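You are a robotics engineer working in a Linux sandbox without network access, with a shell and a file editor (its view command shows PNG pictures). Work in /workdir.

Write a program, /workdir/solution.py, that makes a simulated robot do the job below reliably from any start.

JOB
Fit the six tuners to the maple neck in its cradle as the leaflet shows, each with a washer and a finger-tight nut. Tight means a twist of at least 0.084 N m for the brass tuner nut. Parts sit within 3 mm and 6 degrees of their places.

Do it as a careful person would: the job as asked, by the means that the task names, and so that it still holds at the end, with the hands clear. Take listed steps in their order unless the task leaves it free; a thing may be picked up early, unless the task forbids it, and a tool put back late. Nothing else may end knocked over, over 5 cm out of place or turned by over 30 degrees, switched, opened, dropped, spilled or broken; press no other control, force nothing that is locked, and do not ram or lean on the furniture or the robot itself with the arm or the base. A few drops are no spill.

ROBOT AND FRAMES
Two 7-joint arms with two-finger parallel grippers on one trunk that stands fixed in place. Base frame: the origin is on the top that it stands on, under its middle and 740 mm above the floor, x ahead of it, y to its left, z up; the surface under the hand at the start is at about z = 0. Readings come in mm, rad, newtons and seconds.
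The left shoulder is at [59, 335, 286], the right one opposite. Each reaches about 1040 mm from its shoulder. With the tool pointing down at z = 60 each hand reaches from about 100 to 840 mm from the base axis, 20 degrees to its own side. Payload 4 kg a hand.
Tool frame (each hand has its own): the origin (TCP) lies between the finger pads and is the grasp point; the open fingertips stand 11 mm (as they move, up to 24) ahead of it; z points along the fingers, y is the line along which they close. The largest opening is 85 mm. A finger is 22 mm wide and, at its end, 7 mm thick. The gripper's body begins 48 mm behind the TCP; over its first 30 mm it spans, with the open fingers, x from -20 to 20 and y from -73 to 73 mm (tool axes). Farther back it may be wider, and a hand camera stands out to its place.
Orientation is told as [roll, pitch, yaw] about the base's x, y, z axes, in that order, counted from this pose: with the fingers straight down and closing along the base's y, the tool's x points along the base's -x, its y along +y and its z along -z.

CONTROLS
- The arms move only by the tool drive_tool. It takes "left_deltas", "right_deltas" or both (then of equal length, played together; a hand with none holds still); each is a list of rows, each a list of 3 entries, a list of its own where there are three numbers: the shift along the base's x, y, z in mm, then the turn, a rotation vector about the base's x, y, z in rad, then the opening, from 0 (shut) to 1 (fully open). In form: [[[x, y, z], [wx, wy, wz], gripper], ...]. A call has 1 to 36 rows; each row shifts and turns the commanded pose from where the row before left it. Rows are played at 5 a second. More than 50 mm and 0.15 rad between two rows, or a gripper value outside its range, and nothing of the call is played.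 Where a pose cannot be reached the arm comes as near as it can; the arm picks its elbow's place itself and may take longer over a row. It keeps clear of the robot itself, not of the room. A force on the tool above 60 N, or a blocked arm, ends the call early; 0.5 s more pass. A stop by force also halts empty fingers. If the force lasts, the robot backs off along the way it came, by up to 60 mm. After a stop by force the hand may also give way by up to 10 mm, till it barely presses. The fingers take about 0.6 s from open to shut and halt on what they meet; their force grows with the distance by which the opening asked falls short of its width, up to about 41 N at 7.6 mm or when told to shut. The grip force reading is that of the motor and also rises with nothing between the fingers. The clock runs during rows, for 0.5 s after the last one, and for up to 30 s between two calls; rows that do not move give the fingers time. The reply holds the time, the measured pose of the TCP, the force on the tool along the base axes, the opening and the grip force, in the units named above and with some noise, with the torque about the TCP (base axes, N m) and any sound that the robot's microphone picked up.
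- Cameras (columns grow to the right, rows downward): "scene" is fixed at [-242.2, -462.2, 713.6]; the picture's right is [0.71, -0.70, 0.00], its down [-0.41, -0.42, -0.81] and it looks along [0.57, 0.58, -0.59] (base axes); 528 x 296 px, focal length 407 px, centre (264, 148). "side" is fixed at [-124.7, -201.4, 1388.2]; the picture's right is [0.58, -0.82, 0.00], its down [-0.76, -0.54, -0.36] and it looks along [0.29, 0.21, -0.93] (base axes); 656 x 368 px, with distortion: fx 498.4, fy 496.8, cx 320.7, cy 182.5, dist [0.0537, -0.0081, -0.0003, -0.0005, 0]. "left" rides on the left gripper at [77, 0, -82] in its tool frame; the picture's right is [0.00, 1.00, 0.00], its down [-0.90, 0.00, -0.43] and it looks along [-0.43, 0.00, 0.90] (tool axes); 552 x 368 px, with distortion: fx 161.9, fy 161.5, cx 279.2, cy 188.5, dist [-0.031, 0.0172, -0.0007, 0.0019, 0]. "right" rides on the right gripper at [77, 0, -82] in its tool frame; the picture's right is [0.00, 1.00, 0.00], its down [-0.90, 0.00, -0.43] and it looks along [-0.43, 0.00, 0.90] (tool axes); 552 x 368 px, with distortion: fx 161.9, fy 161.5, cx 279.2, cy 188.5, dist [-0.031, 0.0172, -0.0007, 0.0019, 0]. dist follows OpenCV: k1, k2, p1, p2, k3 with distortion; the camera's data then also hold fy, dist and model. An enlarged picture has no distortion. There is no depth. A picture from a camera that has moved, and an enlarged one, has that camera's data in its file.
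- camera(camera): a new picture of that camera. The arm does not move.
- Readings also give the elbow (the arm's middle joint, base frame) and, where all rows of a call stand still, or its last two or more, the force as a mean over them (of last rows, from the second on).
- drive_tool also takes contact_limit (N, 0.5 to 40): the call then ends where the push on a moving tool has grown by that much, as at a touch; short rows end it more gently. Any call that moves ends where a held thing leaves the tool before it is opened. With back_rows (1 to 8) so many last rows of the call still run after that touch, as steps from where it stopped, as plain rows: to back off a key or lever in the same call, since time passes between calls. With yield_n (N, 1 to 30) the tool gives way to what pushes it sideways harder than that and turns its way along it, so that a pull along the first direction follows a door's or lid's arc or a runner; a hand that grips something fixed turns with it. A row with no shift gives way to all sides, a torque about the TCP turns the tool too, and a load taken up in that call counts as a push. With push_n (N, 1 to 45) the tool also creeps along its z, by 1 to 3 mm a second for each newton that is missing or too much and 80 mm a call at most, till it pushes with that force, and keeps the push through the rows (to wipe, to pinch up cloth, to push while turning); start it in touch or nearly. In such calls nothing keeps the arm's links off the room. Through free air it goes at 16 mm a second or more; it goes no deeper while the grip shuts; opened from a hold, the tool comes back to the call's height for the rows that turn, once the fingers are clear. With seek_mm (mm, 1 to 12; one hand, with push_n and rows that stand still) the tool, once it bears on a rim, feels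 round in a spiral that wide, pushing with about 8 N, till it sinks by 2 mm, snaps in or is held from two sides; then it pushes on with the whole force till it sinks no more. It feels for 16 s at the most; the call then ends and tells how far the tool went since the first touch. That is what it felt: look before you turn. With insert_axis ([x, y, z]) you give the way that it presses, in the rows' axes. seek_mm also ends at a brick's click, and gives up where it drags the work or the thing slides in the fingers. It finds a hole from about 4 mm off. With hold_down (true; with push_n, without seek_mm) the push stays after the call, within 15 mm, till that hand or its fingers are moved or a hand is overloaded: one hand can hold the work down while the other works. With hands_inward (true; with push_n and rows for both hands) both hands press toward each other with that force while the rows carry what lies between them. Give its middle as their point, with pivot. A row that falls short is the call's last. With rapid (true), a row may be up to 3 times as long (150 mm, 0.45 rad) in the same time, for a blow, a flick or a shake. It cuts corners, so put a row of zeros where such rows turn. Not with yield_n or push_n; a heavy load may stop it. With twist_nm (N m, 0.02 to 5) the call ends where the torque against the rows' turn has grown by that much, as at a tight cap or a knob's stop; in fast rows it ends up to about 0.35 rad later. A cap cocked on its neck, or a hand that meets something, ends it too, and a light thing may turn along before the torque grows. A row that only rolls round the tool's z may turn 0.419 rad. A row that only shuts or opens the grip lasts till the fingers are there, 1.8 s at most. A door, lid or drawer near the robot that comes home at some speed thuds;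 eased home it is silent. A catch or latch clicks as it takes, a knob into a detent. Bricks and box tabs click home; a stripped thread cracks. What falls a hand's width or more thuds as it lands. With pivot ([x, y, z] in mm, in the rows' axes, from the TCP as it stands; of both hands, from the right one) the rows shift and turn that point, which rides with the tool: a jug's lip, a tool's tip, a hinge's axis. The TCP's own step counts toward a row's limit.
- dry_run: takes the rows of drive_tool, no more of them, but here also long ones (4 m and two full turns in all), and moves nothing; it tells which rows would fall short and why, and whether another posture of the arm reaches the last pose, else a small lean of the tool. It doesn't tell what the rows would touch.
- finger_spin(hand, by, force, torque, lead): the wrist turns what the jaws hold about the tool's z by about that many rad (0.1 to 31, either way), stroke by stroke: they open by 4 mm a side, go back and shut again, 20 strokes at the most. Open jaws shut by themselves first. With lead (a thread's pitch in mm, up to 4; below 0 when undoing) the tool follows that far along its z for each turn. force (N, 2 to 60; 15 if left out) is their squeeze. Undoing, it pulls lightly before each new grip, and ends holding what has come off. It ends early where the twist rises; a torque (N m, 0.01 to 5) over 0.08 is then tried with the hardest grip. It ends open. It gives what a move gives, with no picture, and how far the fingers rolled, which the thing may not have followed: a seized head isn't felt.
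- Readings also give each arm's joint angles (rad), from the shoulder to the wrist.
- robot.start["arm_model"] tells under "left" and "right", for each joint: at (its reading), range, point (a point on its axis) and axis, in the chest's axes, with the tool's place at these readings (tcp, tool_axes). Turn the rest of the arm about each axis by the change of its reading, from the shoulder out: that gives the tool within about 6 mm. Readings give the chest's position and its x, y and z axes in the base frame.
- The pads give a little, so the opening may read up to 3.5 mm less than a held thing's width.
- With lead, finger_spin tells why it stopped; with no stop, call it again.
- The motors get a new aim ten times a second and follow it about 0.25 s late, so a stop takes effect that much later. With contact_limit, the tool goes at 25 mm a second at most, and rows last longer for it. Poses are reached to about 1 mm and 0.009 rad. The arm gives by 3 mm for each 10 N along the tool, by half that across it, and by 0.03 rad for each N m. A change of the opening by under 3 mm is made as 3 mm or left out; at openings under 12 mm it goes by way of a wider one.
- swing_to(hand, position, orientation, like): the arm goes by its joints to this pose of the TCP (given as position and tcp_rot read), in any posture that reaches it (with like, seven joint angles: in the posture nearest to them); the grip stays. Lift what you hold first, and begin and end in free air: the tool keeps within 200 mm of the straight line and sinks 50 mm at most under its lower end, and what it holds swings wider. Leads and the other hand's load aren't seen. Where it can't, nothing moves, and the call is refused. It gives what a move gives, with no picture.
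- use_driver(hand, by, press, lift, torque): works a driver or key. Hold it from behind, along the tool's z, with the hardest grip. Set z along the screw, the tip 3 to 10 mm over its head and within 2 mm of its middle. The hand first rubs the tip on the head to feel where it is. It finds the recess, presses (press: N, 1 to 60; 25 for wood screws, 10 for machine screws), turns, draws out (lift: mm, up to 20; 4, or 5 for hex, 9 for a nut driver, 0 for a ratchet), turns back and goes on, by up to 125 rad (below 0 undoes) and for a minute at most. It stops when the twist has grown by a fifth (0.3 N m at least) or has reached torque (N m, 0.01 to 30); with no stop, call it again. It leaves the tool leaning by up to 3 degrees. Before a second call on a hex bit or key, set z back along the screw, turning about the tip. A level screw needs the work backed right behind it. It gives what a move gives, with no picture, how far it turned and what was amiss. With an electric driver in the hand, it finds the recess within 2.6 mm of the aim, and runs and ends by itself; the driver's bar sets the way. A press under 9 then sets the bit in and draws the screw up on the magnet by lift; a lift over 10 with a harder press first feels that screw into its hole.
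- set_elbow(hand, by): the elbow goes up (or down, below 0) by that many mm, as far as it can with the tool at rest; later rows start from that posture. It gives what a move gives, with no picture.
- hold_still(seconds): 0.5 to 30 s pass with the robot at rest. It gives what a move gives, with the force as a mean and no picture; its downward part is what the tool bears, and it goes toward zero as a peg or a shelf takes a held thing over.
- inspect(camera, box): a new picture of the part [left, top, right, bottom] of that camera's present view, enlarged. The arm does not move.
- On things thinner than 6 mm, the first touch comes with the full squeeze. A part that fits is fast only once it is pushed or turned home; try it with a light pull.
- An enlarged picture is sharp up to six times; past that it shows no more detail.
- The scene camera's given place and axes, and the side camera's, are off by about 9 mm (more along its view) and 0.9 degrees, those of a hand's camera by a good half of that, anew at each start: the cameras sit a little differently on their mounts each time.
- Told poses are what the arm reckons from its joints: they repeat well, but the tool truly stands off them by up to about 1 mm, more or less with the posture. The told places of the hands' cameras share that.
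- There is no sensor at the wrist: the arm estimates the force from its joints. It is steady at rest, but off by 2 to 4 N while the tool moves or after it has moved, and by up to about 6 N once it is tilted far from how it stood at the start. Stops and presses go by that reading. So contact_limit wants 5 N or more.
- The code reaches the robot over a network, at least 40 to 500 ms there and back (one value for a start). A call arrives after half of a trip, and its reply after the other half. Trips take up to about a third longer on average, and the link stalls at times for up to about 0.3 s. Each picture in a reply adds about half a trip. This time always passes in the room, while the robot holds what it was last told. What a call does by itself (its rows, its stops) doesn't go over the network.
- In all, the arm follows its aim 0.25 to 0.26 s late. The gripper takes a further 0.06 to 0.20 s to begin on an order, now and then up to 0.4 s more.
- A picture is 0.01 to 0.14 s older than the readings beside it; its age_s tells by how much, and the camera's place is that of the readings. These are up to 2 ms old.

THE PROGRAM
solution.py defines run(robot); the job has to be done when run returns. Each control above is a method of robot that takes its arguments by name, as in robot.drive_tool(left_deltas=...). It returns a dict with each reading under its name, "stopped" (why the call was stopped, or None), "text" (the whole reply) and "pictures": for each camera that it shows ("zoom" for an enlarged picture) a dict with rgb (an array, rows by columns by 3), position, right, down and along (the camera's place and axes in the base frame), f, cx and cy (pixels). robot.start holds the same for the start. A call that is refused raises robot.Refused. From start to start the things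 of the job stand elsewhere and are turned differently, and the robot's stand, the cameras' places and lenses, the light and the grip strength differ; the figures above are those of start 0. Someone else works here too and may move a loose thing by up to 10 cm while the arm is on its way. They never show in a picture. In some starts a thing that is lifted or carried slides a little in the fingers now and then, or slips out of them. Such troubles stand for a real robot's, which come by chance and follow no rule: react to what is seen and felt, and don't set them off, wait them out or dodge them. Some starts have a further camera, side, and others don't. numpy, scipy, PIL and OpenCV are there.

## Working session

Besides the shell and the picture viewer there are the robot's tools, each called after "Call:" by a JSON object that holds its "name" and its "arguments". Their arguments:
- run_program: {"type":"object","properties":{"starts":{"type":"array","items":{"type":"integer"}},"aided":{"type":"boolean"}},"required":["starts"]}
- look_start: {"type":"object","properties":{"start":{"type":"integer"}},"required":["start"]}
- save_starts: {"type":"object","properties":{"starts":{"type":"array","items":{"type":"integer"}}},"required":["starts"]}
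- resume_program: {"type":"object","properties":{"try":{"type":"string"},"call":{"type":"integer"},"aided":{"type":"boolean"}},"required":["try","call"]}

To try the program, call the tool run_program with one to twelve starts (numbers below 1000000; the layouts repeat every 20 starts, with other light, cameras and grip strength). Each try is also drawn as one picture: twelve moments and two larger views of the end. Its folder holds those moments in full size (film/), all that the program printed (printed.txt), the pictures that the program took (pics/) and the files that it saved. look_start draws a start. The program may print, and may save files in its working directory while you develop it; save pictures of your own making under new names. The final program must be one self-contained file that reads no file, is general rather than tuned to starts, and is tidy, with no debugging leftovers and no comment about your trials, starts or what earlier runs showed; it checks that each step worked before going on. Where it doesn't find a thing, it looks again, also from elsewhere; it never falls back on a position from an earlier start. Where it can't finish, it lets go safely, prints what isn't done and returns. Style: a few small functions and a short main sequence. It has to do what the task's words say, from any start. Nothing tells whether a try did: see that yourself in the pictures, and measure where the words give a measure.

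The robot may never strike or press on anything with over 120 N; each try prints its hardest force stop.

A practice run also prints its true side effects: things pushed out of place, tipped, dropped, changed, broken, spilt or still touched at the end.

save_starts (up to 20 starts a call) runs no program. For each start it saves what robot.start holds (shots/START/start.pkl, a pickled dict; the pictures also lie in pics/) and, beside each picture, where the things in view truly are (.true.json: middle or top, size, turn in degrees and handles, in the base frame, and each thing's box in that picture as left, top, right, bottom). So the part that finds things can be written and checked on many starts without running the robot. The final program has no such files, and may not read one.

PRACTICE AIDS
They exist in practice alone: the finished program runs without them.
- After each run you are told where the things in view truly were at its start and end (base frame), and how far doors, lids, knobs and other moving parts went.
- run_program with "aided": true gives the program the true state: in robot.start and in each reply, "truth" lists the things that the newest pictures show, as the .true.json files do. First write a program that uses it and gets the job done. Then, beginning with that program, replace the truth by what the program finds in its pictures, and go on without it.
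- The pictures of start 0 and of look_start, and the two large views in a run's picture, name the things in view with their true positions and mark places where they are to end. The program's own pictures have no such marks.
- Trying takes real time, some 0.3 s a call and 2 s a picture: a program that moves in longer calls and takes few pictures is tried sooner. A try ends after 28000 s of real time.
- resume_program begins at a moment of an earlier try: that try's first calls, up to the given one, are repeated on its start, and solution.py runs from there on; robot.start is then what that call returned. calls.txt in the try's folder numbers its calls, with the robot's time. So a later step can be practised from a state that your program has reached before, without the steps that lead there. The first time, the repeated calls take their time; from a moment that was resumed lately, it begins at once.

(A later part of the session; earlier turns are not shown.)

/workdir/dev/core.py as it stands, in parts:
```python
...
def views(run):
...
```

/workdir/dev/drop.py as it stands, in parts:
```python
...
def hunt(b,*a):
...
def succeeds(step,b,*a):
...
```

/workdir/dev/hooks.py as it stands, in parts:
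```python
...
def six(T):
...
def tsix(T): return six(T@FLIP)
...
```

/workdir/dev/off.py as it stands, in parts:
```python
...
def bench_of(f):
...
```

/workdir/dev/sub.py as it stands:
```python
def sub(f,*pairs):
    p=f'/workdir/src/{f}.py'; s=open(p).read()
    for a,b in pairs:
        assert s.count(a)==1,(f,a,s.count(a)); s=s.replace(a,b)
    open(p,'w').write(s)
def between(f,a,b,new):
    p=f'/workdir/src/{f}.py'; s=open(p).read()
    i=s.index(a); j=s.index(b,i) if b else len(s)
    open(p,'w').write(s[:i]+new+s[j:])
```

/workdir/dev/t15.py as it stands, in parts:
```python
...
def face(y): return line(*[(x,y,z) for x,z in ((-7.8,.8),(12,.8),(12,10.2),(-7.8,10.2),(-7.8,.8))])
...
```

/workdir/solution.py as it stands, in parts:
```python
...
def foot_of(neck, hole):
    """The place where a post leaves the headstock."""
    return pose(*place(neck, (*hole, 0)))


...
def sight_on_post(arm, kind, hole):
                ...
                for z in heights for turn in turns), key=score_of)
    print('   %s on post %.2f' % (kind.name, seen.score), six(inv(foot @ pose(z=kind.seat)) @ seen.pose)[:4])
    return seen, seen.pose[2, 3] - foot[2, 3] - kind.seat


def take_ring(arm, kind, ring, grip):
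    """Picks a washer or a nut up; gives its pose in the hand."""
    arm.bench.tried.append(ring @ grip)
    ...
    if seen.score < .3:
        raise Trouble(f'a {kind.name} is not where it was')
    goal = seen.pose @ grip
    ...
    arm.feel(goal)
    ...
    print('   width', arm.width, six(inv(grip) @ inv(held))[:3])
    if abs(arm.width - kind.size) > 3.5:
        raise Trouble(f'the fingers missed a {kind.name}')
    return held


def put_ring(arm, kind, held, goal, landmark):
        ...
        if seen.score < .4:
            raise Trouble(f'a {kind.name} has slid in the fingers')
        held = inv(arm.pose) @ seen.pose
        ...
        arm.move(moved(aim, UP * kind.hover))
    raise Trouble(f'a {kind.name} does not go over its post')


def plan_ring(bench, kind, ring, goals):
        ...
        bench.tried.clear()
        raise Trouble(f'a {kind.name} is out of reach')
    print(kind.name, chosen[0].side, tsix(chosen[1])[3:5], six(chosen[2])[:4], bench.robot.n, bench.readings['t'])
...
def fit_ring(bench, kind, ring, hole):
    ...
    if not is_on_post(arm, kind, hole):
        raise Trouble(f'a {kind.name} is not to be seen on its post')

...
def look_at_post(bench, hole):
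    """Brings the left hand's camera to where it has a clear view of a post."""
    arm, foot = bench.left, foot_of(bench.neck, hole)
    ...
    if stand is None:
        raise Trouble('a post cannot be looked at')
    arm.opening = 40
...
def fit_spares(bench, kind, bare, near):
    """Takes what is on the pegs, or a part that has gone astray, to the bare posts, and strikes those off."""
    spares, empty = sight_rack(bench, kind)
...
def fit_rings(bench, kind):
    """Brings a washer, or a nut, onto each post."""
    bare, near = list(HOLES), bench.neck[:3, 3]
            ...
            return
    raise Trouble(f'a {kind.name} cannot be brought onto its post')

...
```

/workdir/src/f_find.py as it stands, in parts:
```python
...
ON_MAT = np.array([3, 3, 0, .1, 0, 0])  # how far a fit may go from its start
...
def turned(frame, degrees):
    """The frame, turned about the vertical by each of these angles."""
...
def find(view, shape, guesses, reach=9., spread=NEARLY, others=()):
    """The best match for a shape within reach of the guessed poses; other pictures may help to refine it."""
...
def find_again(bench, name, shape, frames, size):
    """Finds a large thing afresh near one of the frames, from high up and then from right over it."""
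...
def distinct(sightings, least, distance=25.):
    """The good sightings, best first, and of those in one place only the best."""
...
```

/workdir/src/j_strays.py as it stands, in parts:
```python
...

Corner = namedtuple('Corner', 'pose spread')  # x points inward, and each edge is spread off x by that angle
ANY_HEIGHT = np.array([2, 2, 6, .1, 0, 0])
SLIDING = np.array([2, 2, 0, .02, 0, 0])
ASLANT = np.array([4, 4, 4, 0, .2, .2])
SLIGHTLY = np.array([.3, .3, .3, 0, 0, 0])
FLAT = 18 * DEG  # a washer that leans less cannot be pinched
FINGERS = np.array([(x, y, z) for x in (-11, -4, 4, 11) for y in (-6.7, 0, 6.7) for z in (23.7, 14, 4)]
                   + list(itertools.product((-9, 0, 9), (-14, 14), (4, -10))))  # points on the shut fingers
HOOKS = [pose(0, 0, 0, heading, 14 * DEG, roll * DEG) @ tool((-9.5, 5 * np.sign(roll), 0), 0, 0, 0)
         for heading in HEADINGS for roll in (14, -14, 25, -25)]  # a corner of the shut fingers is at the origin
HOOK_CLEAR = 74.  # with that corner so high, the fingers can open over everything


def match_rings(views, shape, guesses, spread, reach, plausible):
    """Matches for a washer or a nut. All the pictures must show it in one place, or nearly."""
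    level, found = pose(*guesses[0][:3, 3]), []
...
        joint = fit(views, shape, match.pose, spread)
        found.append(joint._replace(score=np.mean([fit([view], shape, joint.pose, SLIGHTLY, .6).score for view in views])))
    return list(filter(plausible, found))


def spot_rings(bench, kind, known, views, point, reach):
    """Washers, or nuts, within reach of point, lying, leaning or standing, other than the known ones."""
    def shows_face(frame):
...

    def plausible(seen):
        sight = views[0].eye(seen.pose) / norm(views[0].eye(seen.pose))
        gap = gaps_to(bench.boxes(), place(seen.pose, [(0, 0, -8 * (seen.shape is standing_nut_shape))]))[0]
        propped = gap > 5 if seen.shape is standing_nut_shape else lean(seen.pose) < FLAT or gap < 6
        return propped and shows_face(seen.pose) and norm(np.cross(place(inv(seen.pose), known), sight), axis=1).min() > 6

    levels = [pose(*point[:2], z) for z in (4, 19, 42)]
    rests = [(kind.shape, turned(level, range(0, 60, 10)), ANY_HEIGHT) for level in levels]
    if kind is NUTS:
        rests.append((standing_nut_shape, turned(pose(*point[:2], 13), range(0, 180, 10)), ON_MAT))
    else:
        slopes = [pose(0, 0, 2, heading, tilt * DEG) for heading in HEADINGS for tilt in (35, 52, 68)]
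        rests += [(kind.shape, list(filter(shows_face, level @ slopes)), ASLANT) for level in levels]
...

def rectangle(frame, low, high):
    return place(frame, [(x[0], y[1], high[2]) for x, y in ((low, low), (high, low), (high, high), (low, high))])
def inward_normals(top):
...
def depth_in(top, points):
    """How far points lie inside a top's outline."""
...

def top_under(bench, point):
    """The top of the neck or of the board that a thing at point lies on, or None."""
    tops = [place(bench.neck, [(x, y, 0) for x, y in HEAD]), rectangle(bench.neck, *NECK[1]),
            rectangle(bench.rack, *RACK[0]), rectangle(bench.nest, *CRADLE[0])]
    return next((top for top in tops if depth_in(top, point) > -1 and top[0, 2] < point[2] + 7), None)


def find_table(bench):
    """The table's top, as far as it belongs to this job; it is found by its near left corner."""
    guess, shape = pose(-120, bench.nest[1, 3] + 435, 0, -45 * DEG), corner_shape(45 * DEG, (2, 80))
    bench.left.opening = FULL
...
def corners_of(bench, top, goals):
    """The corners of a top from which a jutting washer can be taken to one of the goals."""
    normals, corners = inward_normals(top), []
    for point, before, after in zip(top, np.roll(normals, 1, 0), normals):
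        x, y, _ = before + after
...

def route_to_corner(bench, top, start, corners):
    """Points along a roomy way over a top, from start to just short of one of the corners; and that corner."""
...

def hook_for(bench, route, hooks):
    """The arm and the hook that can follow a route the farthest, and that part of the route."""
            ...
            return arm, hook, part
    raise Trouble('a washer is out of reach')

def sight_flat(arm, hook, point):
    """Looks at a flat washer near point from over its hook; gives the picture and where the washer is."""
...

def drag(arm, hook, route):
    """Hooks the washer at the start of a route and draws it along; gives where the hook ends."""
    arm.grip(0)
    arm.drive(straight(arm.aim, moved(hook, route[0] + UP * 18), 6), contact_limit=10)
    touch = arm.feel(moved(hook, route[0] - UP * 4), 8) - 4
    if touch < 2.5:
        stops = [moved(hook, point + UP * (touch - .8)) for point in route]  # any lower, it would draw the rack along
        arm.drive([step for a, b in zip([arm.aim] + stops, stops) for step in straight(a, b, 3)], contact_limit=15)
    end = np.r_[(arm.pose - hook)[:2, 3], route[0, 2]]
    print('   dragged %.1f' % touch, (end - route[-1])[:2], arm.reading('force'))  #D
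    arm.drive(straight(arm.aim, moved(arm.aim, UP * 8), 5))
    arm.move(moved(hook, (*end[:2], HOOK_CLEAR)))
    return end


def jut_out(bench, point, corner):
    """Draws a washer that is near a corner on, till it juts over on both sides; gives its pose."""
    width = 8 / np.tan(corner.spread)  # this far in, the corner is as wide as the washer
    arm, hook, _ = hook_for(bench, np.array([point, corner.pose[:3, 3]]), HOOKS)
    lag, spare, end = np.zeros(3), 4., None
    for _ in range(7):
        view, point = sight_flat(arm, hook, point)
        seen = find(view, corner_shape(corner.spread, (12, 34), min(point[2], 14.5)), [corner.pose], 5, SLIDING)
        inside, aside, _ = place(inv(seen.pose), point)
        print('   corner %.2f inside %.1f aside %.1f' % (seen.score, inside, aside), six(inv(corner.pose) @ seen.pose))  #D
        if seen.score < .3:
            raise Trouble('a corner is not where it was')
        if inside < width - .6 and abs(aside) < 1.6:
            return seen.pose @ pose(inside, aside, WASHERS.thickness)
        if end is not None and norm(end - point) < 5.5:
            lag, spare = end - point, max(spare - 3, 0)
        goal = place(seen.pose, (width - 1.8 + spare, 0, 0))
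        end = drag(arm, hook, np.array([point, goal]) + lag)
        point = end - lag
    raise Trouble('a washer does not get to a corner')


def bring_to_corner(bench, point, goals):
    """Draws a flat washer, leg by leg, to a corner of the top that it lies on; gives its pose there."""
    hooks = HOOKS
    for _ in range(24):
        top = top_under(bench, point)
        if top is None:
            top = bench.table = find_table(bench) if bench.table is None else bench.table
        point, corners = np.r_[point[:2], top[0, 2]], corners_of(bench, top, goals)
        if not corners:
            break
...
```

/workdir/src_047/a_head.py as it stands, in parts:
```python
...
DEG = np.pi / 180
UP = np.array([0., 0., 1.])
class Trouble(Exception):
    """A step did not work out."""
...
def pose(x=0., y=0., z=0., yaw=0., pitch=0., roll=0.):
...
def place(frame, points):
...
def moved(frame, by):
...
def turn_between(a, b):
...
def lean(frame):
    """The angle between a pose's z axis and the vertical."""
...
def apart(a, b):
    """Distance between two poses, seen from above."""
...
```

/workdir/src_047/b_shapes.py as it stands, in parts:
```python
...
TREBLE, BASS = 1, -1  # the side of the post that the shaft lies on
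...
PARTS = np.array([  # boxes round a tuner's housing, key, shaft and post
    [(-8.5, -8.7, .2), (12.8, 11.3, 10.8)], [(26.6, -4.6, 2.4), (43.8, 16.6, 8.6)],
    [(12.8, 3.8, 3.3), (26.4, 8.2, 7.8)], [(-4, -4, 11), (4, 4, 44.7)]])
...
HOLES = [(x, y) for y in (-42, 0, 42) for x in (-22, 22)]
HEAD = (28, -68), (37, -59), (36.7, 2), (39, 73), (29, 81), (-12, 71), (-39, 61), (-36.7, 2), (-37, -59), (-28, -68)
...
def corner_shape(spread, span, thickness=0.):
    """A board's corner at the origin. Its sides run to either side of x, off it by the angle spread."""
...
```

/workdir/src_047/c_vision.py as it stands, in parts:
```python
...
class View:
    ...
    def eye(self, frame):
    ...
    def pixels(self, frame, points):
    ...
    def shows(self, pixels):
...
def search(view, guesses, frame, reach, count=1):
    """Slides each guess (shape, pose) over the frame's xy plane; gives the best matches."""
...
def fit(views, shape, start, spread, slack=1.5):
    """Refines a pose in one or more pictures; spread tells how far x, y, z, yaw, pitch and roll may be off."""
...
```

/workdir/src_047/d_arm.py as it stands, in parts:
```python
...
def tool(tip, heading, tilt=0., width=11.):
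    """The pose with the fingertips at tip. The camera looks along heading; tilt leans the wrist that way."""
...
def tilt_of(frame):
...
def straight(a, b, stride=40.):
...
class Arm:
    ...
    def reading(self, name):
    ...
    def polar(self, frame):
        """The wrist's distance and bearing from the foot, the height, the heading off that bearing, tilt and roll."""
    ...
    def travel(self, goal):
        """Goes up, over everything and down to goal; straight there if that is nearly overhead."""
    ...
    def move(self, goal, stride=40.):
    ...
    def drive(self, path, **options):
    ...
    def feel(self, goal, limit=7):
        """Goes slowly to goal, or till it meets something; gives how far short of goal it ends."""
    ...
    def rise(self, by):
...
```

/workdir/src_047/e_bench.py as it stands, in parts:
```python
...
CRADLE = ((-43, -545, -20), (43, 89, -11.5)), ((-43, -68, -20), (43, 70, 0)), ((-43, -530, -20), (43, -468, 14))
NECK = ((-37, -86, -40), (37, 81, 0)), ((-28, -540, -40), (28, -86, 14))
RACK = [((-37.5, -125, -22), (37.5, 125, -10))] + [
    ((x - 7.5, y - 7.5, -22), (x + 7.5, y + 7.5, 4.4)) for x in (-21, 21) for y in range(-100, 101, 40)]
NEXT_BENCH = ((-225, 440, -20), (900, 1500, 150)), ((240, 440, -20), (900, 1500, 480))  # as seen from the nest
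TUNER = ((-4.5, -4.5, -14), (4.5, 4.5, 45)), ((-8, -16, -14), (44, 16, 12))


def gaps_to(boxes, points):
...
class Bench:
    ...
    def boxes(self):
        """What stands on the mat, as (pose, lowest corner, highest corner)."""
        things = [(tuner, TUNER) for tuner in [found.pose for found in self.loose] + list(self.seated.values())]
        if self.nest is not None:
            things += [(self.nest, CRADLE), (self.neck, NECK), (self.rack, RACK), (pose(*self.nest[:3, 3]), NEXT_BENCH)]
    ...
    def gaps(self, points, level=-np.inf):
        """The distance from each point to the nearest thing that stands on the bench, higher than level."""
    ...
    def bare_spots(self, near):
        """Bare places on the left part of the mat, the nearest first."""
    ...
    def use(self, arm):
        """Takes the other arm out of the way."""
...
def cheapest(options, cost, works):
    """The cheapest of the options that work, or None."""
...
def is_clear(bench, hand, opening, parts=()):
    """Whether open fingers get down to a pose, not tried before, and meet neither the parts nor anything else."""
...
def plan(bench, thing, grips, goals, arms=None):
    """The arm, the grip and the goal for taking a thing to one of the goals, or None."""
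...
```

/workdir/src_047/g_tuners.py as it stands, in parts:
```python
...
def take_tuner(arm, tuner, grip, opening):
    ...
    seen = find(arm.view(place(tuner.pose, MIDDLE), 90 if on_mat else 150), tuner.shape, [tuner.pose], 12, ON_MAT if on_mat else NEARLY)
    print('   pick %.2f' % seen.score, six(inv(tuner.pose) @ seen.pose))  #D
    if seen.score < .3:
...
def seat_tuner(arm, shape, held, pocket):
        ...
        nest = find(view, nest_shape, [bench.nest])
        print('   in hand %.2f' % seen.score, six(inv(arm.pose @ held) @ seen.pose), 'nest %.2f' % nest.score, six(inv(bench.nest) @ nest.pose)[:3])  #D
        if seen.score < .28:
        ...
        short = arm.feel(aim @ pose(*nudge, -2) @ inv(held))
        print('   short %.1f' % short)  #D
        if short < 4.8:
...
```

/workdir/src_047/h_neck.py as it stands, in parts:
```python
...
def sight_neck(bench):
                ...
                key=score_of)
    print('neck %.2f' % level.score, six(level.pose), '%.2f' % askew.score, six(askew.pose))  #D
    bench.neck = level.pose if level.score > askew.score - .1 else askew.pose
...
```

```bash
cd /workdir && cp -r src src_048 && cat > src/i_rings.py <<'E'


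# ---------------------------------------------------------------- washers and nuts

TILTS = np.array([0, 4, -4, 8, -8, 12, -12, 16, -16, 21, -21]) * DEG
POST = 19.5  # how far a post stands out of the headstock
IN_FINGERS = np.array([2, 1, .3, .03, .01, .003])
ON_POST = np.array([.5, .5, 1, .2, 0, 0])
# Heights are those of the top face. A ring is let go at release above the headstock and slides on to seat,
# or as much as play above that. With a score of least it counts as seen there.
Kind = namedtuple('Kind', 'name shape size thickness peg seat release play least give grips')
WASHERS = Kind('washer', washer_shape, size=16, thickness=1.6, peg=-21, seat=1.6, release=5.4, play=2.5, least=.3,
               give=IN_FINGERS, grips=[tool((0, 0, -4.5), h, tilt, 16) for h in HEADINGS[::4] for tilt in TILTS])
NUTS = Kind('nut', nut_shape, size=13, thickness=6, peg=21, seat=7.6, release=14, play=11, least=.36,
            give=IN_FINGERS, grips=[tool((0, 0, -5.5), h, tilt, 13) for h in HEADINGS[::4] for tilt in TILTS])
JUTTING = WASHERS._replace(  # a washer that juts over a corner, with its x pointing inward
    release=9, grips=[pose(1, 0, -1.6, 0, tilt * DEG) @ tool((-11, 0, -4.4), heading, 0, 16)
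                      for tilt in range(0, 25, 6) for heading in (np.pi, 0)])


def pegs(bench, kind):
    return [bench.rack @ pose(kind.peg, y, kind.thickness - WASHERS.thickness) for y in range(-100, 101, 40)]


def foot_of(neck, hole):
    """The place where a post leaves the headstock."""
    return pose(*place(neck, (*hole, 0)))


def goals_at(bench, kind, hole):
    return [foot_of(bench.neck, hole) @ pose(0, 0, kind.release, heading) for heading in HEADINGS]


def posts_shift(bench, view):
    """How far off their known places a picture shows the posts; not at all if it does not show them."""
    seen = find(view, posts_shape, [bench.neck], 4)
    print('   neck %.2f' % seen.score, six(inv(bench.neck) @ seen.pose)[:3])  #D
    return (seen.pose - bench.neck)[:3, 3] * (seen.score > .25)


def sight_on_post(arm, kind, hole):
    """A look at the washer or nut on a post; gives the match, and how far it is above its seat."""
    view = arm.view(place(arm.bench.neck, (*hole, 8)), 90)
    foot = moved(foot_of(arm.bench.neck, hole), posts_shift(arm.bench, view))
    heights, turns = ((0, 2.5, 5, 7.5), (0, 20, 40)) if kind.name == 'nut' else ((0, 4, 8), (0,))
    seen = max((fit([view], kind.shape, foot @ pose(0, 0, kind.seat + z, turn * DEG), ON_POST, 1)
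                for z in heights for turn in turns), key=score_of)
    print('   %s on post %.2f' % (kind.name, seen.score), six(inv(foot @ pose(z=kind.seat)) @ seen.pose)[:4], hole)  #D
    return seen, seen.pose[2, 3] - foot[2, 3] - kind.seat


def is_on_post(arm, kind, hole):
    seen, gap = sight_on_post(arm, kind, hole)
    return seen.score > kind.least and gap < kind.play


def look_at_post(bench, hole):
    """Brings the left hand's camera to where it has a clear view of a post."""
    arm, foot = bench.left, foot_of(bench.neck, hole)
    stands = [foot @ tool((0, 0, 30), heading, tilt) for tilt in TILTS for heading in HEADINGS]
    stand = cheapest(stands, lambda stand: abs(tilt_of(stand)) + .1 * np.cos(arm.polar(stand)[3]), arm.may_reach)
    if stand is None:
        raise Trouble('a post cannot be looked at')
    arm.opening = 40
    bench.use(arm).travel(stand)
    return arm


def take_ring(arm, kind, ring, grip):
    """Picks a washer or a nut up; gives its pose in the hand."""
    arm.bench.tried.append(ring @ grip)
    arm.opening = kind.size + 11
    arm.bench.use(arm).travel(moved(ring @ grip, UP * 22))
    seen = find(arm.view(ring[:3, 3], 70), kind.shape, [ring], 6, ON_MAT)
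    print('   pick %.2f' % seen.score, six(inv(ring) @ seen.pose)[:4])  #D
    if seen.score < .3:
        raise Trouble(f'a {kind.name} is not where it was')
    goal = seen.pose @ grip
    arm.move(moved(goal, UP * 12))
    arm.feel(goal)
    arm.grip(0)
    while kind is JUTTING and 16.3 < arm.width < 22 and norm((goal - arm.aim)[:3, 3]) < 3:  # they met the corner
        print('   corner', arm.width)  #D
        back = moved(arm.aim, (15.2 - arm.width) / 2 * ring[:3, 0])
        arm.grip(kind.size + 8)
        arm.move(back)
        arm.grip(0)
    held = inv(arm.pose) @ seen.pose
    print('   width', arm.width, six(inv(grip) @ inv(held))[:3])  #D
    if abs(arm.width - kind.size) > 3:
        arm.grip(kind.size + 11)
        raise Trouble(f'the fingers missed a {kind.name}')
    return held


def put_ring(arm, kind, held, goal):
    """Lowers a held washer or nut over its post to goal, and lets go."""
    clear = POST + kind.thickness + 4 - kind.release
    arm.travel(moved(goal @ inv(held), UP * (clear + 10)))
    for nudge in NUDGES[:5]:
        view = arm.view(place(goal, (0, 0, clear)), 110)
        seen = find(view, kind.shape, [arm.pose @ held], 6, kind.give)
        print('   in hand %.2f' % seen.score, six(inv(arm.pose @ held) @ seen.pose))  #D
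        if seen.score < .33:
            raise Trouble(f'a {kind.name} has slid in the fingers')
        held = inv(arm.pose) @ seen.pose
        aim = moved(goal, posts_shift(arm.bench, view)) @ pose(*nudge) @ inv(held)
        arm.move(moved(aim, UP * clear))
        short = arm.feel(aim)
        print('   short %.1f' % short)  #D
        if short < 4.5:
            arm.grip(kind.size + 8)
            arm.rise(25)
            return
        arm.move(moved(aim, UP * (clear + 10)))
    raise Trouble(f'a {kind.name} does not go over its post')


def fit_ring(bench, kind, ring, hole):
    """Takes a washer or a nut to a post; gives False if no hand can get at it."""
    chosen = plan(bench, ring, kind.grips, goals_at(bench, kind, hole))
    if chosen:
        arm, grip, goal = chosen
        print(kind.name, arm.side, tsix(grip)[3:5], tsix(ring @ grip)[3:], six(goal)[3], bench.robot.n, bench.readings['t'])  #D
        put_ring(arm, kind, take_ring(arm, kind, ring, grip), goal)
        if not is_on_post(arm, kind, hole):
            raise Trouble(f'a {kind.name} is not to be seen on its post')
    return bool(chosen)


def sight_rack(bench, kind):
    """Finds the rack afresh; gives the pegs that carry a washer, or a nut."""
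    bench.rack = find_again(bench, 'rack', board_shape, [bench.rack], 330)
    view = bench.left.view(bench.rack[:3, 3], 280)
    return [peg for peg in pegs(bench, kind) if find(view, kind.shape, turned(peg, (0, 20, -20)), 3, ON_MAT).score > .5]


def fit_spares(bench, kind, bare, near):
    """Takes what is on the pegs, or a part that has gone astray, to the bare posts, and strikes those off."""
    spares = sight_rack(bench, kind)
    print('   spares', len(spares), 'bare', len(bare))  #D
    if len(spares) < len(bare) and (kind is NUTS or not spares):  # a stray nut could be in the way of the others
        fit_stray(bench, kind, find_stray(bench, kind, near, spares), bare[0])
        bare.pop(0)
        return
    for ring, hole in list(zip(spares, bare)):
        if not fit_ring(bench, kind, ring, hole):
            raise Trouble(f'a {kind.name} is out of reach')
        bare.remove(hole)


def fit_rings(bench, kind):
    """Brings a washer, or a nut, onto each post."""
    bare, near = list(HOLES), bench.neck[:3, 3]
    for _ in range(20):
        if not succeeds(fit_spares, bench, kind, bare, near):
            near = bench.latest.aim[:3, 3]
            bare = [hole for hole in bare if not is_on_post(look_at_post(bench, hole), kind, hole)]
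        if not bare:
            return
        if not bench.looks:
            break
    raise Trouble(f'a {kind.name} cannot be brought onto its post')


def fit_washers(bench):
    fit_rings(bench, WASHERS)


def fit_nuts(bench):
    fit_rings(bench, NUTS)
E
python3 - <<'E'
import sys; sys.path.insert(0,'dev')
from sub import *
sub('e_bench',
("NECK = ((-37, -86, -40), (37, 81, 0)), ((-28, -540, -40), (28, -86, 14))",
 "NECK = [((-37, -68, -40), (37, 81, 0)), ((-28, -86, -40), (28, -68, 0)),\n        ((-24, -230, -40), (24, -86, 14)), ((-28, -540, -40), (28, -230, 14))]"),
("""TUNER = ((-4.5, -4.5, -14), (4.5, 4.5, 45)), ((-8, -16, -14), (44, 16, 12))
""","""TUNER = ((-4.5, -4.5, -14), (4.5, 4.5, 45)), ((-8, -16, -14), (44, 16, 12))
SEATED = {side: np.sort(PARTS * (1, side, 1) - [[0, 0, 14], [0, 0, 0]], axis=1) for side in (TREBLE, BASS)}
"""),
("""        things = [(tuner, TUNER) for tuner in [found.pose for found in self.loose] + list(self.seated.values())]
""","""        things = [(found.pose, TUNER) for found in self.loose]
        things += [(pocket, SEATED[side]) for (side, _), pocket in self.seated.items()]
"""))
between('j_strays','Corner = namedtuple','def rectangle','''Corner = namedtuple('Corner', 'pose spread')  # x points inward, and each edge is spread off x by that angle
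ANY_HEIGHT = np.array([2, 2, 6, .1, 0, 0])
SLIDING = np.array([2, 2, 0, .02, 0, 0])
ASLANT = np.array([4, 4, 4, .2, .2, .2])
SLIGHTLY = np.array([.3, .3, .3, 0, 0, 0])
SHAKILY = np.array([1, 1, 1, .1, .04, .04])
FLAT = 18 * DEG  # a ring that leans more must rest on something
FINGERS = np.array([(x, y, z) for x in (-11, -4, 4, 11) for y in (-6.7, 0, 6.7) for z in (23.7, 14, 4)]
                   + list(itertools.product((-9, 0, 9), (-14, 14), (4, -10))))  # points on the shut fingers
HOOKS = [pose(0, 0, 0, heading, 14 * DEG, roll * DEG) @ tool((-9.5, 5 * np.sign(roll), 0), 0, 0, 0)
         for heading in HEADINGS for roll in (14, -14, 25, -25)]  # a corner of the shut fingers is at the origin
HOOK_CLEAR = 74.  # with that corner so high, the fingers can open over everything


def match_rings(views, shape, guesses, spread, reach, plausible):
    """Matches for a washer or a nut. All the pictures must show it in one place, or nearly."""
    level, found = pose(*guesses[0][:3, 3]), []
    matches = search(views[0], [(shape, guess) for guess in guesses], level, reach, 30)
    for match in itertools.islice(filter(plausible, matches), 8):
        joint = fit(views, shape, match.pose, spread)
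        scores = [fit([view], shape, joint.pose, SLIGHTLY, .6).score for view in views]
        found.append(joint._replace(score=np.mean(scores)))
    return list(filter(plausible, found))


def spot_rings(bench, kind, known, views, point, reach):
    """Washers, or nuts, that lie, lean or stand within reach of point, other than the known ones."""
    def shows_face(frame):
        return views[0].eye(frame)[2] > .28 * norm(views[0].eye(frame))

    def plausible(seen):
        sight, standing = views[0].eye(seen.pose), seen.shape is standing_nut_shape
        gap = gaps_to(bench.boxes(), place(seen.pose, [(0, 0, -6 * standing)]))[0]
        new = norm(np.cross(place(inv(seen.pose), known), sight), axis=1).min() > 6 * norm(sight)
        return new and shows_face(seen.pose) and (gap > 3 if standing else lean(seen.pose) < FLAT or gap < 7)

    levels = [pose(*point[:2], z) for z in (4, 19, 40)]
    turns = range(0, 60, 15) if kind is NUTS else [0]
    slopes = [pose(0, 0, 2, heading, tilt * DEG) @ pose(yaw=turn * DEG)
              for heading in HEADINGS[::1 + (kind is NUTS)] for tilt in (35, 52, 68) for turn in turns]
    rests = [(kind.shape, turned(level, turns), ANY_HEIGHT) for level in levels]
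    rests += [(kind.shape, list(filter(shows_face, level @ slopes)), ASLANT) for level in levels]
    if kind is NUTS:
        rests += [(standing_nut_shape, turned(moved(level, UP * 9), range(0, 180, 10)), ANY_HEIGHT) for level in levels]
    return distinct([seen for rest in rests for seen in match_rings(views, *rest, reach, plausible)], .55, 12)


def find_stray(bench, kind, near, spares):
    """Looks for a washer or a nut that is not where it should be; gives its pose."""
    rings = spares if kind is NUTS else pegs(bench, NUTS)
    known = [ring[:3, 3] for ring in rings] + [place(bench.neck, (*hole, kind.seat)) for hole in HOLES]
    stray = hunt(bench, near, partial(spot_rings, bench, kind, known), 90)
    if stray.shape is kind.shape:
        return stray.pose
    faces = [side @ pose(3, 0, -6.5, 90 * DEG, 0, 90 * DEG) for side in turned(stray.pose, (0, 180))]
    return max(faces, key=lambda face: bench.gaps(place(face, [(0, 5, 15), (0, 20, 30)]), face[2, 3]).min())


def rim_grips(bench, kind, ring):
    """For each way of holding a stray ring by its rim, the firmest grip for which there is room."""
    others = [(foot_of(bench.neck, hole), (-7.5, -7.5, 0), (7.5, 7.5, kind.release)) for hole in HOLES if kind is NUTS]
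    holds = [tool((x, 0, -depth), 0, 0, kind.size) for depth in (4, 2.4, 1) for x in (0, -4, 4, -7.5, 7.5)
             if depth + kind.thickness > 3]
    downhill, grips = np.arctan2(-ring[2, 1], -ring[2, 0]), []
    for heading, tilt in itertools.product(downhill + HEADINGS, np.arange(-48, 49, 8) * DEG):
        way = pose(0, 0, -kind.thickness / 2, heading, tilt)
        if -.55 * max(lean(ring), .6) < tilt < .3 and lean(ring @ way) < .35 + lean(ring) / 3:  # its face stays in view
            grips += itertools.islice((way @ hold for hold in holds
                                       if is_clear(bench, ring @ way @ hold, kind.size + 11, others)), 1)
    return grips


''')
between('j_strays','def top_under','def find_table','''def top_under(bench, point):
    """The headstock's face, the rack's board or the table, if a washer at point lies on that; else None."""
    if point[2] < 5.5:
        bench.table = find_table(bench) if bench.table is None else bench.table
        return bench.table
    tops = [place(bench.neck, [(x, y, 0) for x, y in HEAD]), rectangle(bench.rack, *RACK[0])]
    return next((top for top in tops if depth_in(top, point) > 0 and abs(point[2] - top[0, 2] - 2) < 3.5), None)


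''')
s=open('src/j_strays.py').read()
s=s[:s.index('def route_to_corner')]+'''def route_over(bench, top, start, stops):
    """Points along a roomy way over a top, from start to one of the stops; and the number of that stop."""
    ends = np.array([start, *stops])[:, :2]
    ticks = [np.arange(low - 260, high + 260, 4) for low, high in zip(ends.min(0), ends.max(0))]
    grid = np.array(list(itertools.product(*ticks, start[2:])))
    cells = KDTree(grid[depth_in(top, grid) > 9])
    room = np.minimum(bench.gaps(cells.data + UP, start[2] + 2), depth_in(top, cells.data) + 6)
    toll = 1 + (30 / np.maximum(room - 5, .5)) ** 2
    graph = cells.sparse_distance_matrix(cells, 9.5, output_type='coo_matrix')
    graph.data *= toll[graph.row] + toll[graph.col]
    ends = cells.query(stops)[1]
    _, onward, _ = dijkstra(graph, indices=ends, min_only=True, return_predecessors=True)
    route = [cells.query(start)[1]]
    while onward[route[-1]] >= 0:
        route.append(onward[route[-1]])
    return np.array([start, *cells.data[route[1:]]]), list(ends).index(route[-1])


'''+s[s.index('def hook_for'):s.index('def drag')].replace("'a washer is out of reach'","'a fallen part is out of reach'")+'''def drag(arm, hook, route):
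    """Hooks the ring at the start of a route by its hole and draws it along; gives where the hook ends."""
    arm.bench.use(arm).grip(0)
    arm.travel(moved(hook, (*route[0, :2], HOOK_CLEAR)))
    arm.drive(straight(arm.aim, moved(hook, route[0] + UP * 18), 6), contact_limit=10)
    touch = arm.feel(moved(hook, route[0] - UP * 4), 8) - 4
    stops = [moved(hook, point + UP * (touch - .8)) for point in route]  # any lower, it would draw the rack along
    arm.drive([step for a, b in zip([arm.aim] + stops, stops) for step in straight(a, b, 3)], contact_limit=15)
    end = np.r_[(arm.pose - hook)[:2, 3], route[0, 2]]
    print('   dragged %.1f' % touch, (end - route[-1])[:2], arm.reading('force'))  #D
    arm.drive(straight(arm.aim, moved(arm.aim, UP * 8), 5))
    arm.move(moved(hook, (*end[:2], HOOK_CLEAR)))
    return end


def jut_out(bench, point, corner):
    """Draws a washer that is near a corner on, till it juts over on both sides; gives its pose."""
    width = 8 / np.tan(corner.spread)  # this far in, the corner is as wide as the washer
    arm, hook, _ = hook_for(bench, np.array([point, corner.pose[:3, 3]]), HOOKS)
    lag, spare, end = np.zeros(3), 4., None
    for _ in range(8):
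        view, point = sight_flat(arm, hook, point)
        seen = find(view, corner_shape(corner.spread, (12, 34), min(point[2], 14.5)), [corner.pose], 5, SLIDING)
        inside, aside, _ = place(inv(seen.pose), point)
        print('   corner %.2f inside %.1f aside %.1f' % (seen.score, inside, aside), six(inv(corner.pose) @ seen.pose))  #D
        if seen.score < .3:
            raise Trouble('a corner is not where it was')
        if inside + abs(aside) / 3 < .86 * width and abs(aside) < 1.6:
            return seen.pose @ pose(inside, aside, WASHERS.thickness)
        if end is not None and norm(end - point) < 5.5:
            lag, spare = end - point, max(spare - 3, 0)
        goal = place(seen.pose, (.66 * width + spare, 0, 0))
        end = drag(arm, hook, np.array([point, goal]) + lag)
        point = end - lag
    raise Trouble('a washer does not get to a corner')


def bring_to_corner(bench, top, point, goals):
    """Draws a flat washer, leg by leg, to a corner of the top that it lies on; gives its pose there."""
    point, hooks = np.r_[point[:2], top[0, 2]], HOOKS
    on_rack = np.allclose(top, rectangle(bench.rack, *RACK[0])) if len(top) == 4 else False
    for _ in range(24):
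        corners = corners_of(bench, top, goals)
        if not corners:
            break
        route, index = route_over(bench, top, point, [place(corner.pose, (14, 0, 0)) for corner in corners])
        if apart(pose(*point), corners[index].pose) < 22:
            return jut_out(bench, point, corners[index])
        arm, hook, route = hook_for(bench, route[:20 if top is bench.table else 8], hooks)
        _, route[0] = sight_flat(arm, hook, point)
        _, point = sight_flat(arm, hook, drag(arm, hook, route))
        stuck = norm(point - route[0]) < 3
        hooks = [other for other in hooks if norm(turn_between(other, hook)) > .3] if stuck else HOOKS
        if depth_in(rectangle(bench.rack, *RACK[0]), point) > -20:
            sight_rack(bench, WASHERS)
            top = top_under(bench, point + UP * 2) if on_rack else top
    raise Trouble('a washer does not get to a corner')


def draw_clear(bench, kind, ring):
    """Draws a ring some way toward the bare mat."""
    base = ring[2, 3] - kind.thickness * ring[2, 2] - kind.size / 2 * np.sin(lean(ring))
    start = np.r_[ring[:2, 3], base]
    route, _ = route_over(bench, rectangle(pose(*start), (-600, -600, 0), (600, 600, 0)), start,
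                          bench.bare_spots(start)[:6])
    drag(*hook_for(bench, route[:7] + UP * (ring[2, 3] - 1.6 - base), HOOKS))


def fit_stray(bench, kind, ring, hole):
    """Takes a stray washer or nut to a post, or else draws it toward where there is more room."""
    top = top_under(bench, ring[:3, 3]) if kind is WASHERS and lean(ring) < FLAT else None
    if top is not None and corners_of(bench, top, goals_at(bench, JUTTING, hole)):
        stray, ring = JUTTING, bring_to_corner(bench, top, ring[:3, 3], goals_at(bench, JUTTING, hole))
    else:
        stray = kind._replace(release=kind.thickness + 11, give=SHAKILY, grips=rim_grips(bench, kind, ring))
    if not fit_ring(bench, stray, ring, hole):
        draw_clear(bench, kind, ring)
        raise Trouble(f'a {kind.name} lay where it could not be gripped')
'''
open('src/j_strays.py','w').write(s)
E
sed -n 1,8p src/j_strays.py; grep -n "all_round\|shift_of" src/*.py dev/drop.py | cut -c1-120
python3 - <<'E'
import re,glob,collections
import numpy as np
for kind in('washer','nut'):
    v=[]
    for f in glob.glob('/workdir/runs/04[378]_start*/log.txt')+glob.glob('/workdir/runs/039_start*/log.txt'):
        for m in re.finditer(kind+r' on post (\S+) \[(.*?)\]',open(f).read()):
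            v.append((float(m[1]),float(m[2].split()[2])))
    v=np.array(v); print(kind,len(v),np.histogram(v[:,0],np.arange(0,1.01,.05))[0]); w=v[(v[:,0]>.25)&(v[:,0]<.45)]; print(sorted(map(tuple,w.tolist()))[:60])
E
```

```text
# ---------------------------------------------------------------- dropped washers and nuts
# A flat washer is too thin to be pinched, so it is first dragged till it juts over a corner of
# the top that it lies on. A top is given by its corners, counterclockwise.

Corner = namedtuple('Corner', 'pose spread')  # x points inward, and each edge is spread off x by that angle
ANY_HEIGHT = np.array([2, 2, 6, .1, 0, 0])
SLIDING = np.array([2, 2, 0, .02, 0, 0])
washer 971 [  0   0 105 496 160   1   0   2  23  31  35  60  46  12   0   0   0   0
   0   0]
[(0.26, -0.85), (0.38, -0.17), (0.39, -0.1), (0.4, 0.19), (0.4, 0.28), (0.41, -0.3), (0.41, -0.27), (0.41, 0.01), (0.41, 0.01), (0.41, 1.89), (0.41, 2.49), (0.42, 0.19), (0.42, 0.22), (0.42, 0.23), (0.43, -0.38), (0.43, -0.18), (0.43, -0.1), (0.43, 0.13), (0.43, 0.18), (0.43, 0.42), (0.44, -0.58), (0.44, -0.53), (0.44, -0.36), (0.44, -0.28), (0.44, -0.22), (0.44, 0.38)]
nut 280 [ 0  0 10  6 34 41  2  0  3 15 16 28 27 31 28 21 18  0  0  0]
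[(0.26, -1.16), (0.26, -0.94), (0.26, -0.65), (0.26, -0.63), (0.27, -1.38), (0.27, -1.25), (0.27, -1.22), (0.27, -1.15), (0.27, -0.95), (0.27, -0.77), (0.27, -0.74), (0.27, -0.52), (0.28, -1.25), (0.28, -0.79), (0.28, -0.76), (0.28, -0.75), (0.28, -0.73), (0.28, -0.73), (0.28, -0.73), (0.28, -0.69), (0.28, -0.62), (0.28, -0.57), (0.29, -1.23), (0.29, -1.21), (0.29, -1.12), (0.29, -0.85), (0.29, -0.8), (0.29, -0.77), (0.29, -0.67), (0.29, -0.62), (0.3, -1.22), (0.3, -0.72), (0.31, -1.43), (0.31, -1.19), (0.4, -0.14), (0.42, 0.3), (0.43, -0.32)]
```

```bash
cd /workdir && python3 - <<'E'
import sys; sys.path.insert(0,'dev')
from sub import *
sub('i_rings',("abs(arm.width - kind.size) > 3:","abs(arm.width - kind.size) > 3.5:"),
("""# Heights are those of the top face. A ring is let go at release above the headstock and slides on to seat,
# or as much as play above that. With a score of least it counts as seen there.
""","""# Heights are those of the top face. A ring is let go at release above the headstock and slides on toward seat.
# With a score of least it counts as seen there. give tells how far it may be off in the fingers.
"""),
("release play least","release least"),(" play=2.5,",""),(" play=11,",""),
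("""    seen, gap = sight_on_post(arm, kind, hole)
    return seen.score > kind.least and gap < kind.play
""","""    return sight_on_post(arm, kind, hole)[0].score > kind.least
"""))
sub('j_strays',("if -.55 * max(lean(ring), .6) < tilt < .3 and","if tilt < .55 * max(lean(ring), .6) and"),("np.arange(-48, 49, 8) * DEG","np.arange(-16, 49, 8) * DEG"),("  # its face stays in view",""),
("""def bring_to_corner(bench, top, point, goals):""","""def bring_to_corner(bench, point, goals):"""),
("""    point, hooks = np.r_[point[:2], top[0, 2]], HOOKS
    on_rack = np.allclose(top, rectangle(bench.rack, *RACK[0])) if len(top) == 4 else False
    for _ in range(24):
        corners = corners_of(bench, top, goals)
""","""    hooks = HOOKS
    for _ in range(24):
        top = top_under(bench, point + UP * 2)
        corners = corners_of(bench, top, goals)
"""),
("""            top = top_under(bench, point + UP * 2) if on_rack else top
""",""),
("""    if top is not None and corners_of(bench, top, goals_at(bench, JUTTING, hole)):
        stray, ring = JUTTING, bring_to_corner(bench, top, ring[:3, 3], goals_at(bench, JUTTING, hole))
""","""    goals = goals_at(bench, JUTTING, hole)
    if corners_of(bench, top, goals):
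        stray, ring = JUTTING, bring_to_corner(bench, np.r_[ring[:2, 3], top[0, 2]], goals)
"""),
("""    normals, corners = inward_normals(top), []
""","""    if top is None:
        return []
    normals, corners = inward_normals(top), []
"""))
E
cat > dev/t51.py <<'E'
from off import *
import core
def load(s):
    run=f'048_start{s}'; f=sorted(glob.glob(f'/workdir/runs/{run}/state_lost*.pkl'),key=lambda f:int(f.split('lost')[1][:-4]))[-1]
    b,st=bench_of(f); b.table=None; return run,b,st
def known(b,kind): return [r[:3,3] for r in ([] if kind is NUTS else pegs(b,NUTS))]+[place(b.neck,(*h,kind.seat)) for h in HOLES]
def fmt(x,b): return '%.2f(%d)%s'%(x.score,lean(x.pose)/DEG,x.pose[:3,3].round(1))
run,b,st=load(13); vs=[v for v in views(run) if v.n in(570,573,576)]
print('13 close',[fmt(x,b) for x in spot_rings(b,WASHERS,known(b,WASHERS),vs,np.array([254,198,6.]),20)])
for v in vs: print([fmt(x,b) for x in spot_rings(b,WASHERS,known(b,WASHERS),[v],np.array([254,198,6.]),20)])
run,b,st=load(4); pt=np.array([251,555,27.])
for v in [v for v in views(run) if v.n>695 and v.shows(v.pixels(pose(),pt[None]))[0]][:14]:
    t=time.time(); print(v.n,v.tool[2,3].round(),[fmt(x,b) for x in spot_rings(b,NUTS,known(b,NUTS)+[r[:3,3] for r in pegs(b,NUTS)],[v],pt+(20,10,0),95)],'%.1f'%(time.time()-t))
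E
cd dev; python3 t51.py 2>&1 | sed 's/  */ /g' | cut -c1-250
```

```text
13 close ['0.66(67)[253.1 198.9 20.2]']
['0.64(67)[253.2 198.8 20.3]']
[]
['0.72(67)[252.8 199.1 19.2]']
702 94.0 [] 1.6
705 94.0 [] 1.7
714 94.0 [] 1.6
719 275.0 [] 1.5
721 219.0 ['0.58(58)[245.5 595.4 6.4]', '0.57(0)[254.6 579.6 49. ]'] 1.6
722 219.0 [] 1.7
725 200.0 ['0.64(36)[254.1 555. 21.1]', '0.60(31)[255.4 552.6 6.8]', '0.56(0)[208. 622.4 53.6]'] 1.6
727 200.0 ['0.70(32)[250.2 556. 22.6]', '0.66(37)[244.8 554. 9.6]', '0.61(0)[256.5 558.1 39.1]'] 1.7
729 200.0 [] 1.6
737 200.0 ['0.69(32)[248. 551.4 21.7]', '0.65(27)[242.5 542.4 8.9]'] 1.5
953 93.0 [] 1.6
956 93.0 [] 1.7
962 93.0 [] 1.7
965 93.0 [] 1.8
```

```bash
cd /workdir/dev && python3 - <<'E' 2>&1 | sed 's/  */ /g' | cut -c1-250
exec(open('t51.py').read().split("run,b,st=load(13)")[0])
run,b,st=load(4); pt=np.array([251,555,27.])
for v in [v for v in views(run) if v.n in(702,705,714,953,956,965)]:
    print(v.n,v.pixels(pose(),pt[None]).round(),[fmt(x,b) for x in spot_rings(b,NUTS,known(b,NUTS),[v],pt,20)])
    G=[pose(*pt+UP*2,h,t*DEG)@pose(yaw=y*DEG) for h in HEADINGS for t in(30,45) for y in (0,15,30,45)]
    F=max((fit([v],nut_shape,g,ASLANT) for g in G[::3]),key=score_of); print('   best',fmt(F,b))
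# grips
for s,kind,ring in [(4,NUTS,F.pose),(10,NUTS,pose(281,373,19,.01)),(6,NUTS,pose(313.5,208,7.5,34*DEG)),(0,NUTS,pose(324.5,59,18.5,16*DEG)),(8,WASHERS,pose(249.5,195,10.5)),(13,WASHERS,pose(196,470,10.5)),(1,WASHERS,pose(227,401,10.5)),(13,WASHERS,pose(253.1,198.9,20.2,-10*DEG,67*DEG))]:
    run,b,st=load(s); t=time.time(); g=rim_grips(b,kind,ring); k=kind._replace(release=kind.thickness+11,grips=g)
    c=plan(b,ring,g,goals_at(b,k,HOLES[3])); print(s,kind.name,len(g),c and (c[0].side,tsix(c[1]),tsix(ring@c[1])[3:]),'%.1fs'%(time.time()-t))
    core.drag=lambda arm,hook,route: print('   drag',arm.side,tsix(hook)[3:],place(inv(b.nest),route)[[0,-1]].round().tolist(),len(route))
    try: draw_clear(b,kind,ring)
    except Trouble as e: print('  ',e)
E
```

```text
702 [[506. 37.]] []
 best 0.72(39)[252.5 556.6 30.9]
705 [[352. 114.]] ['0.62(36)[252.2 555.1 27.8]']
 best 0.72(37)[252.9 556.3 30.5]
714 [[548. 327.]] []
 best 0.34(38)[252.8 555.1 29.8]
953 [[507. 37.]] []
 best 0.73(39)[252.5 556. 30.5]
956 [[354. 114.]] ['0.55(30)[250.9 550.8 18.3]']
 best 0.73(38)[252.8 556. 30. ]
965 [[548. 326.]] []
 best 0.33(27)[253.1 555.2 29.1]
4 nut 8 ('left', array([ -12.14, -3.78, 14.15, -162.7 , 16. , 0. ]), array([-16.39, -3.78, -18.92])) 0.5s
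 hook left [180. 14. 25.] 7 7 [277.11 556.63 27.48]
 drag left [180. 14. 25.] [[45.0, -40.0, 7.0], [69.0, -38.0, 7.0]] 7
10 nut 26 ('left', array([ 0.78, 2.9 , 18.38, -105. , -8. , 0. ]), array([-104.43, -8. , 0. ])) 0.8s
 hook left [ 0. 14. -25.] 7 7 [309.81 373. 17.4 ]
 drag left [ 0. 14. -25.] [[123.0, -224.0, -3.0], [151.0, -224.0, -3.0]] 7
6 nut 0 None 0.9s
 hook left [-60. 14. -25.] 7 7 [333.5 232. 5.9]
 drag left [-60. 14. -25.] [[57.0, -137.0, -14.0], [77.0, -113.0, -14.0]] 7
0 nut 8 ('right', array([ 5.3 , 5.3 , 18.59, -135. , -0. , 0. ]), array([-119., -0., 0.])) 1.0s
 hook right [-15. 14. -25.] 7 7 [356.5 59. 16.9]
 drag right [-15. 14. -25.] [[118.0, -236.0, -3.0], [150.0, -236.0, -3.0]] 7
8 washer 0 None 0.5s
 hook left [75. 14. 25.] 7 7 [273.5 195. 8.9]
 drag left [75. 14. 25.] [[44.0, -99.0, -11.0], [68.0, -99.0, -11.0]] 7
13 washer 0 None 0.5s
 hook left [90. 14. 25.] 7 7 [224. 474. 8.9]
 drag left [90. 14. 25.] [[39.0, -126.0, -11.0], [67.0, -122.0, -11.0]] 7
1 washer 0 None 0.5s
 a fallen part is out of reach
13 washer 1 ('left', array([-13.96, 0. , 13.99, 180. , 32. , 0. ]), array([170., -35., 0.])) 0.1s
 a fallen part is out of reach
```

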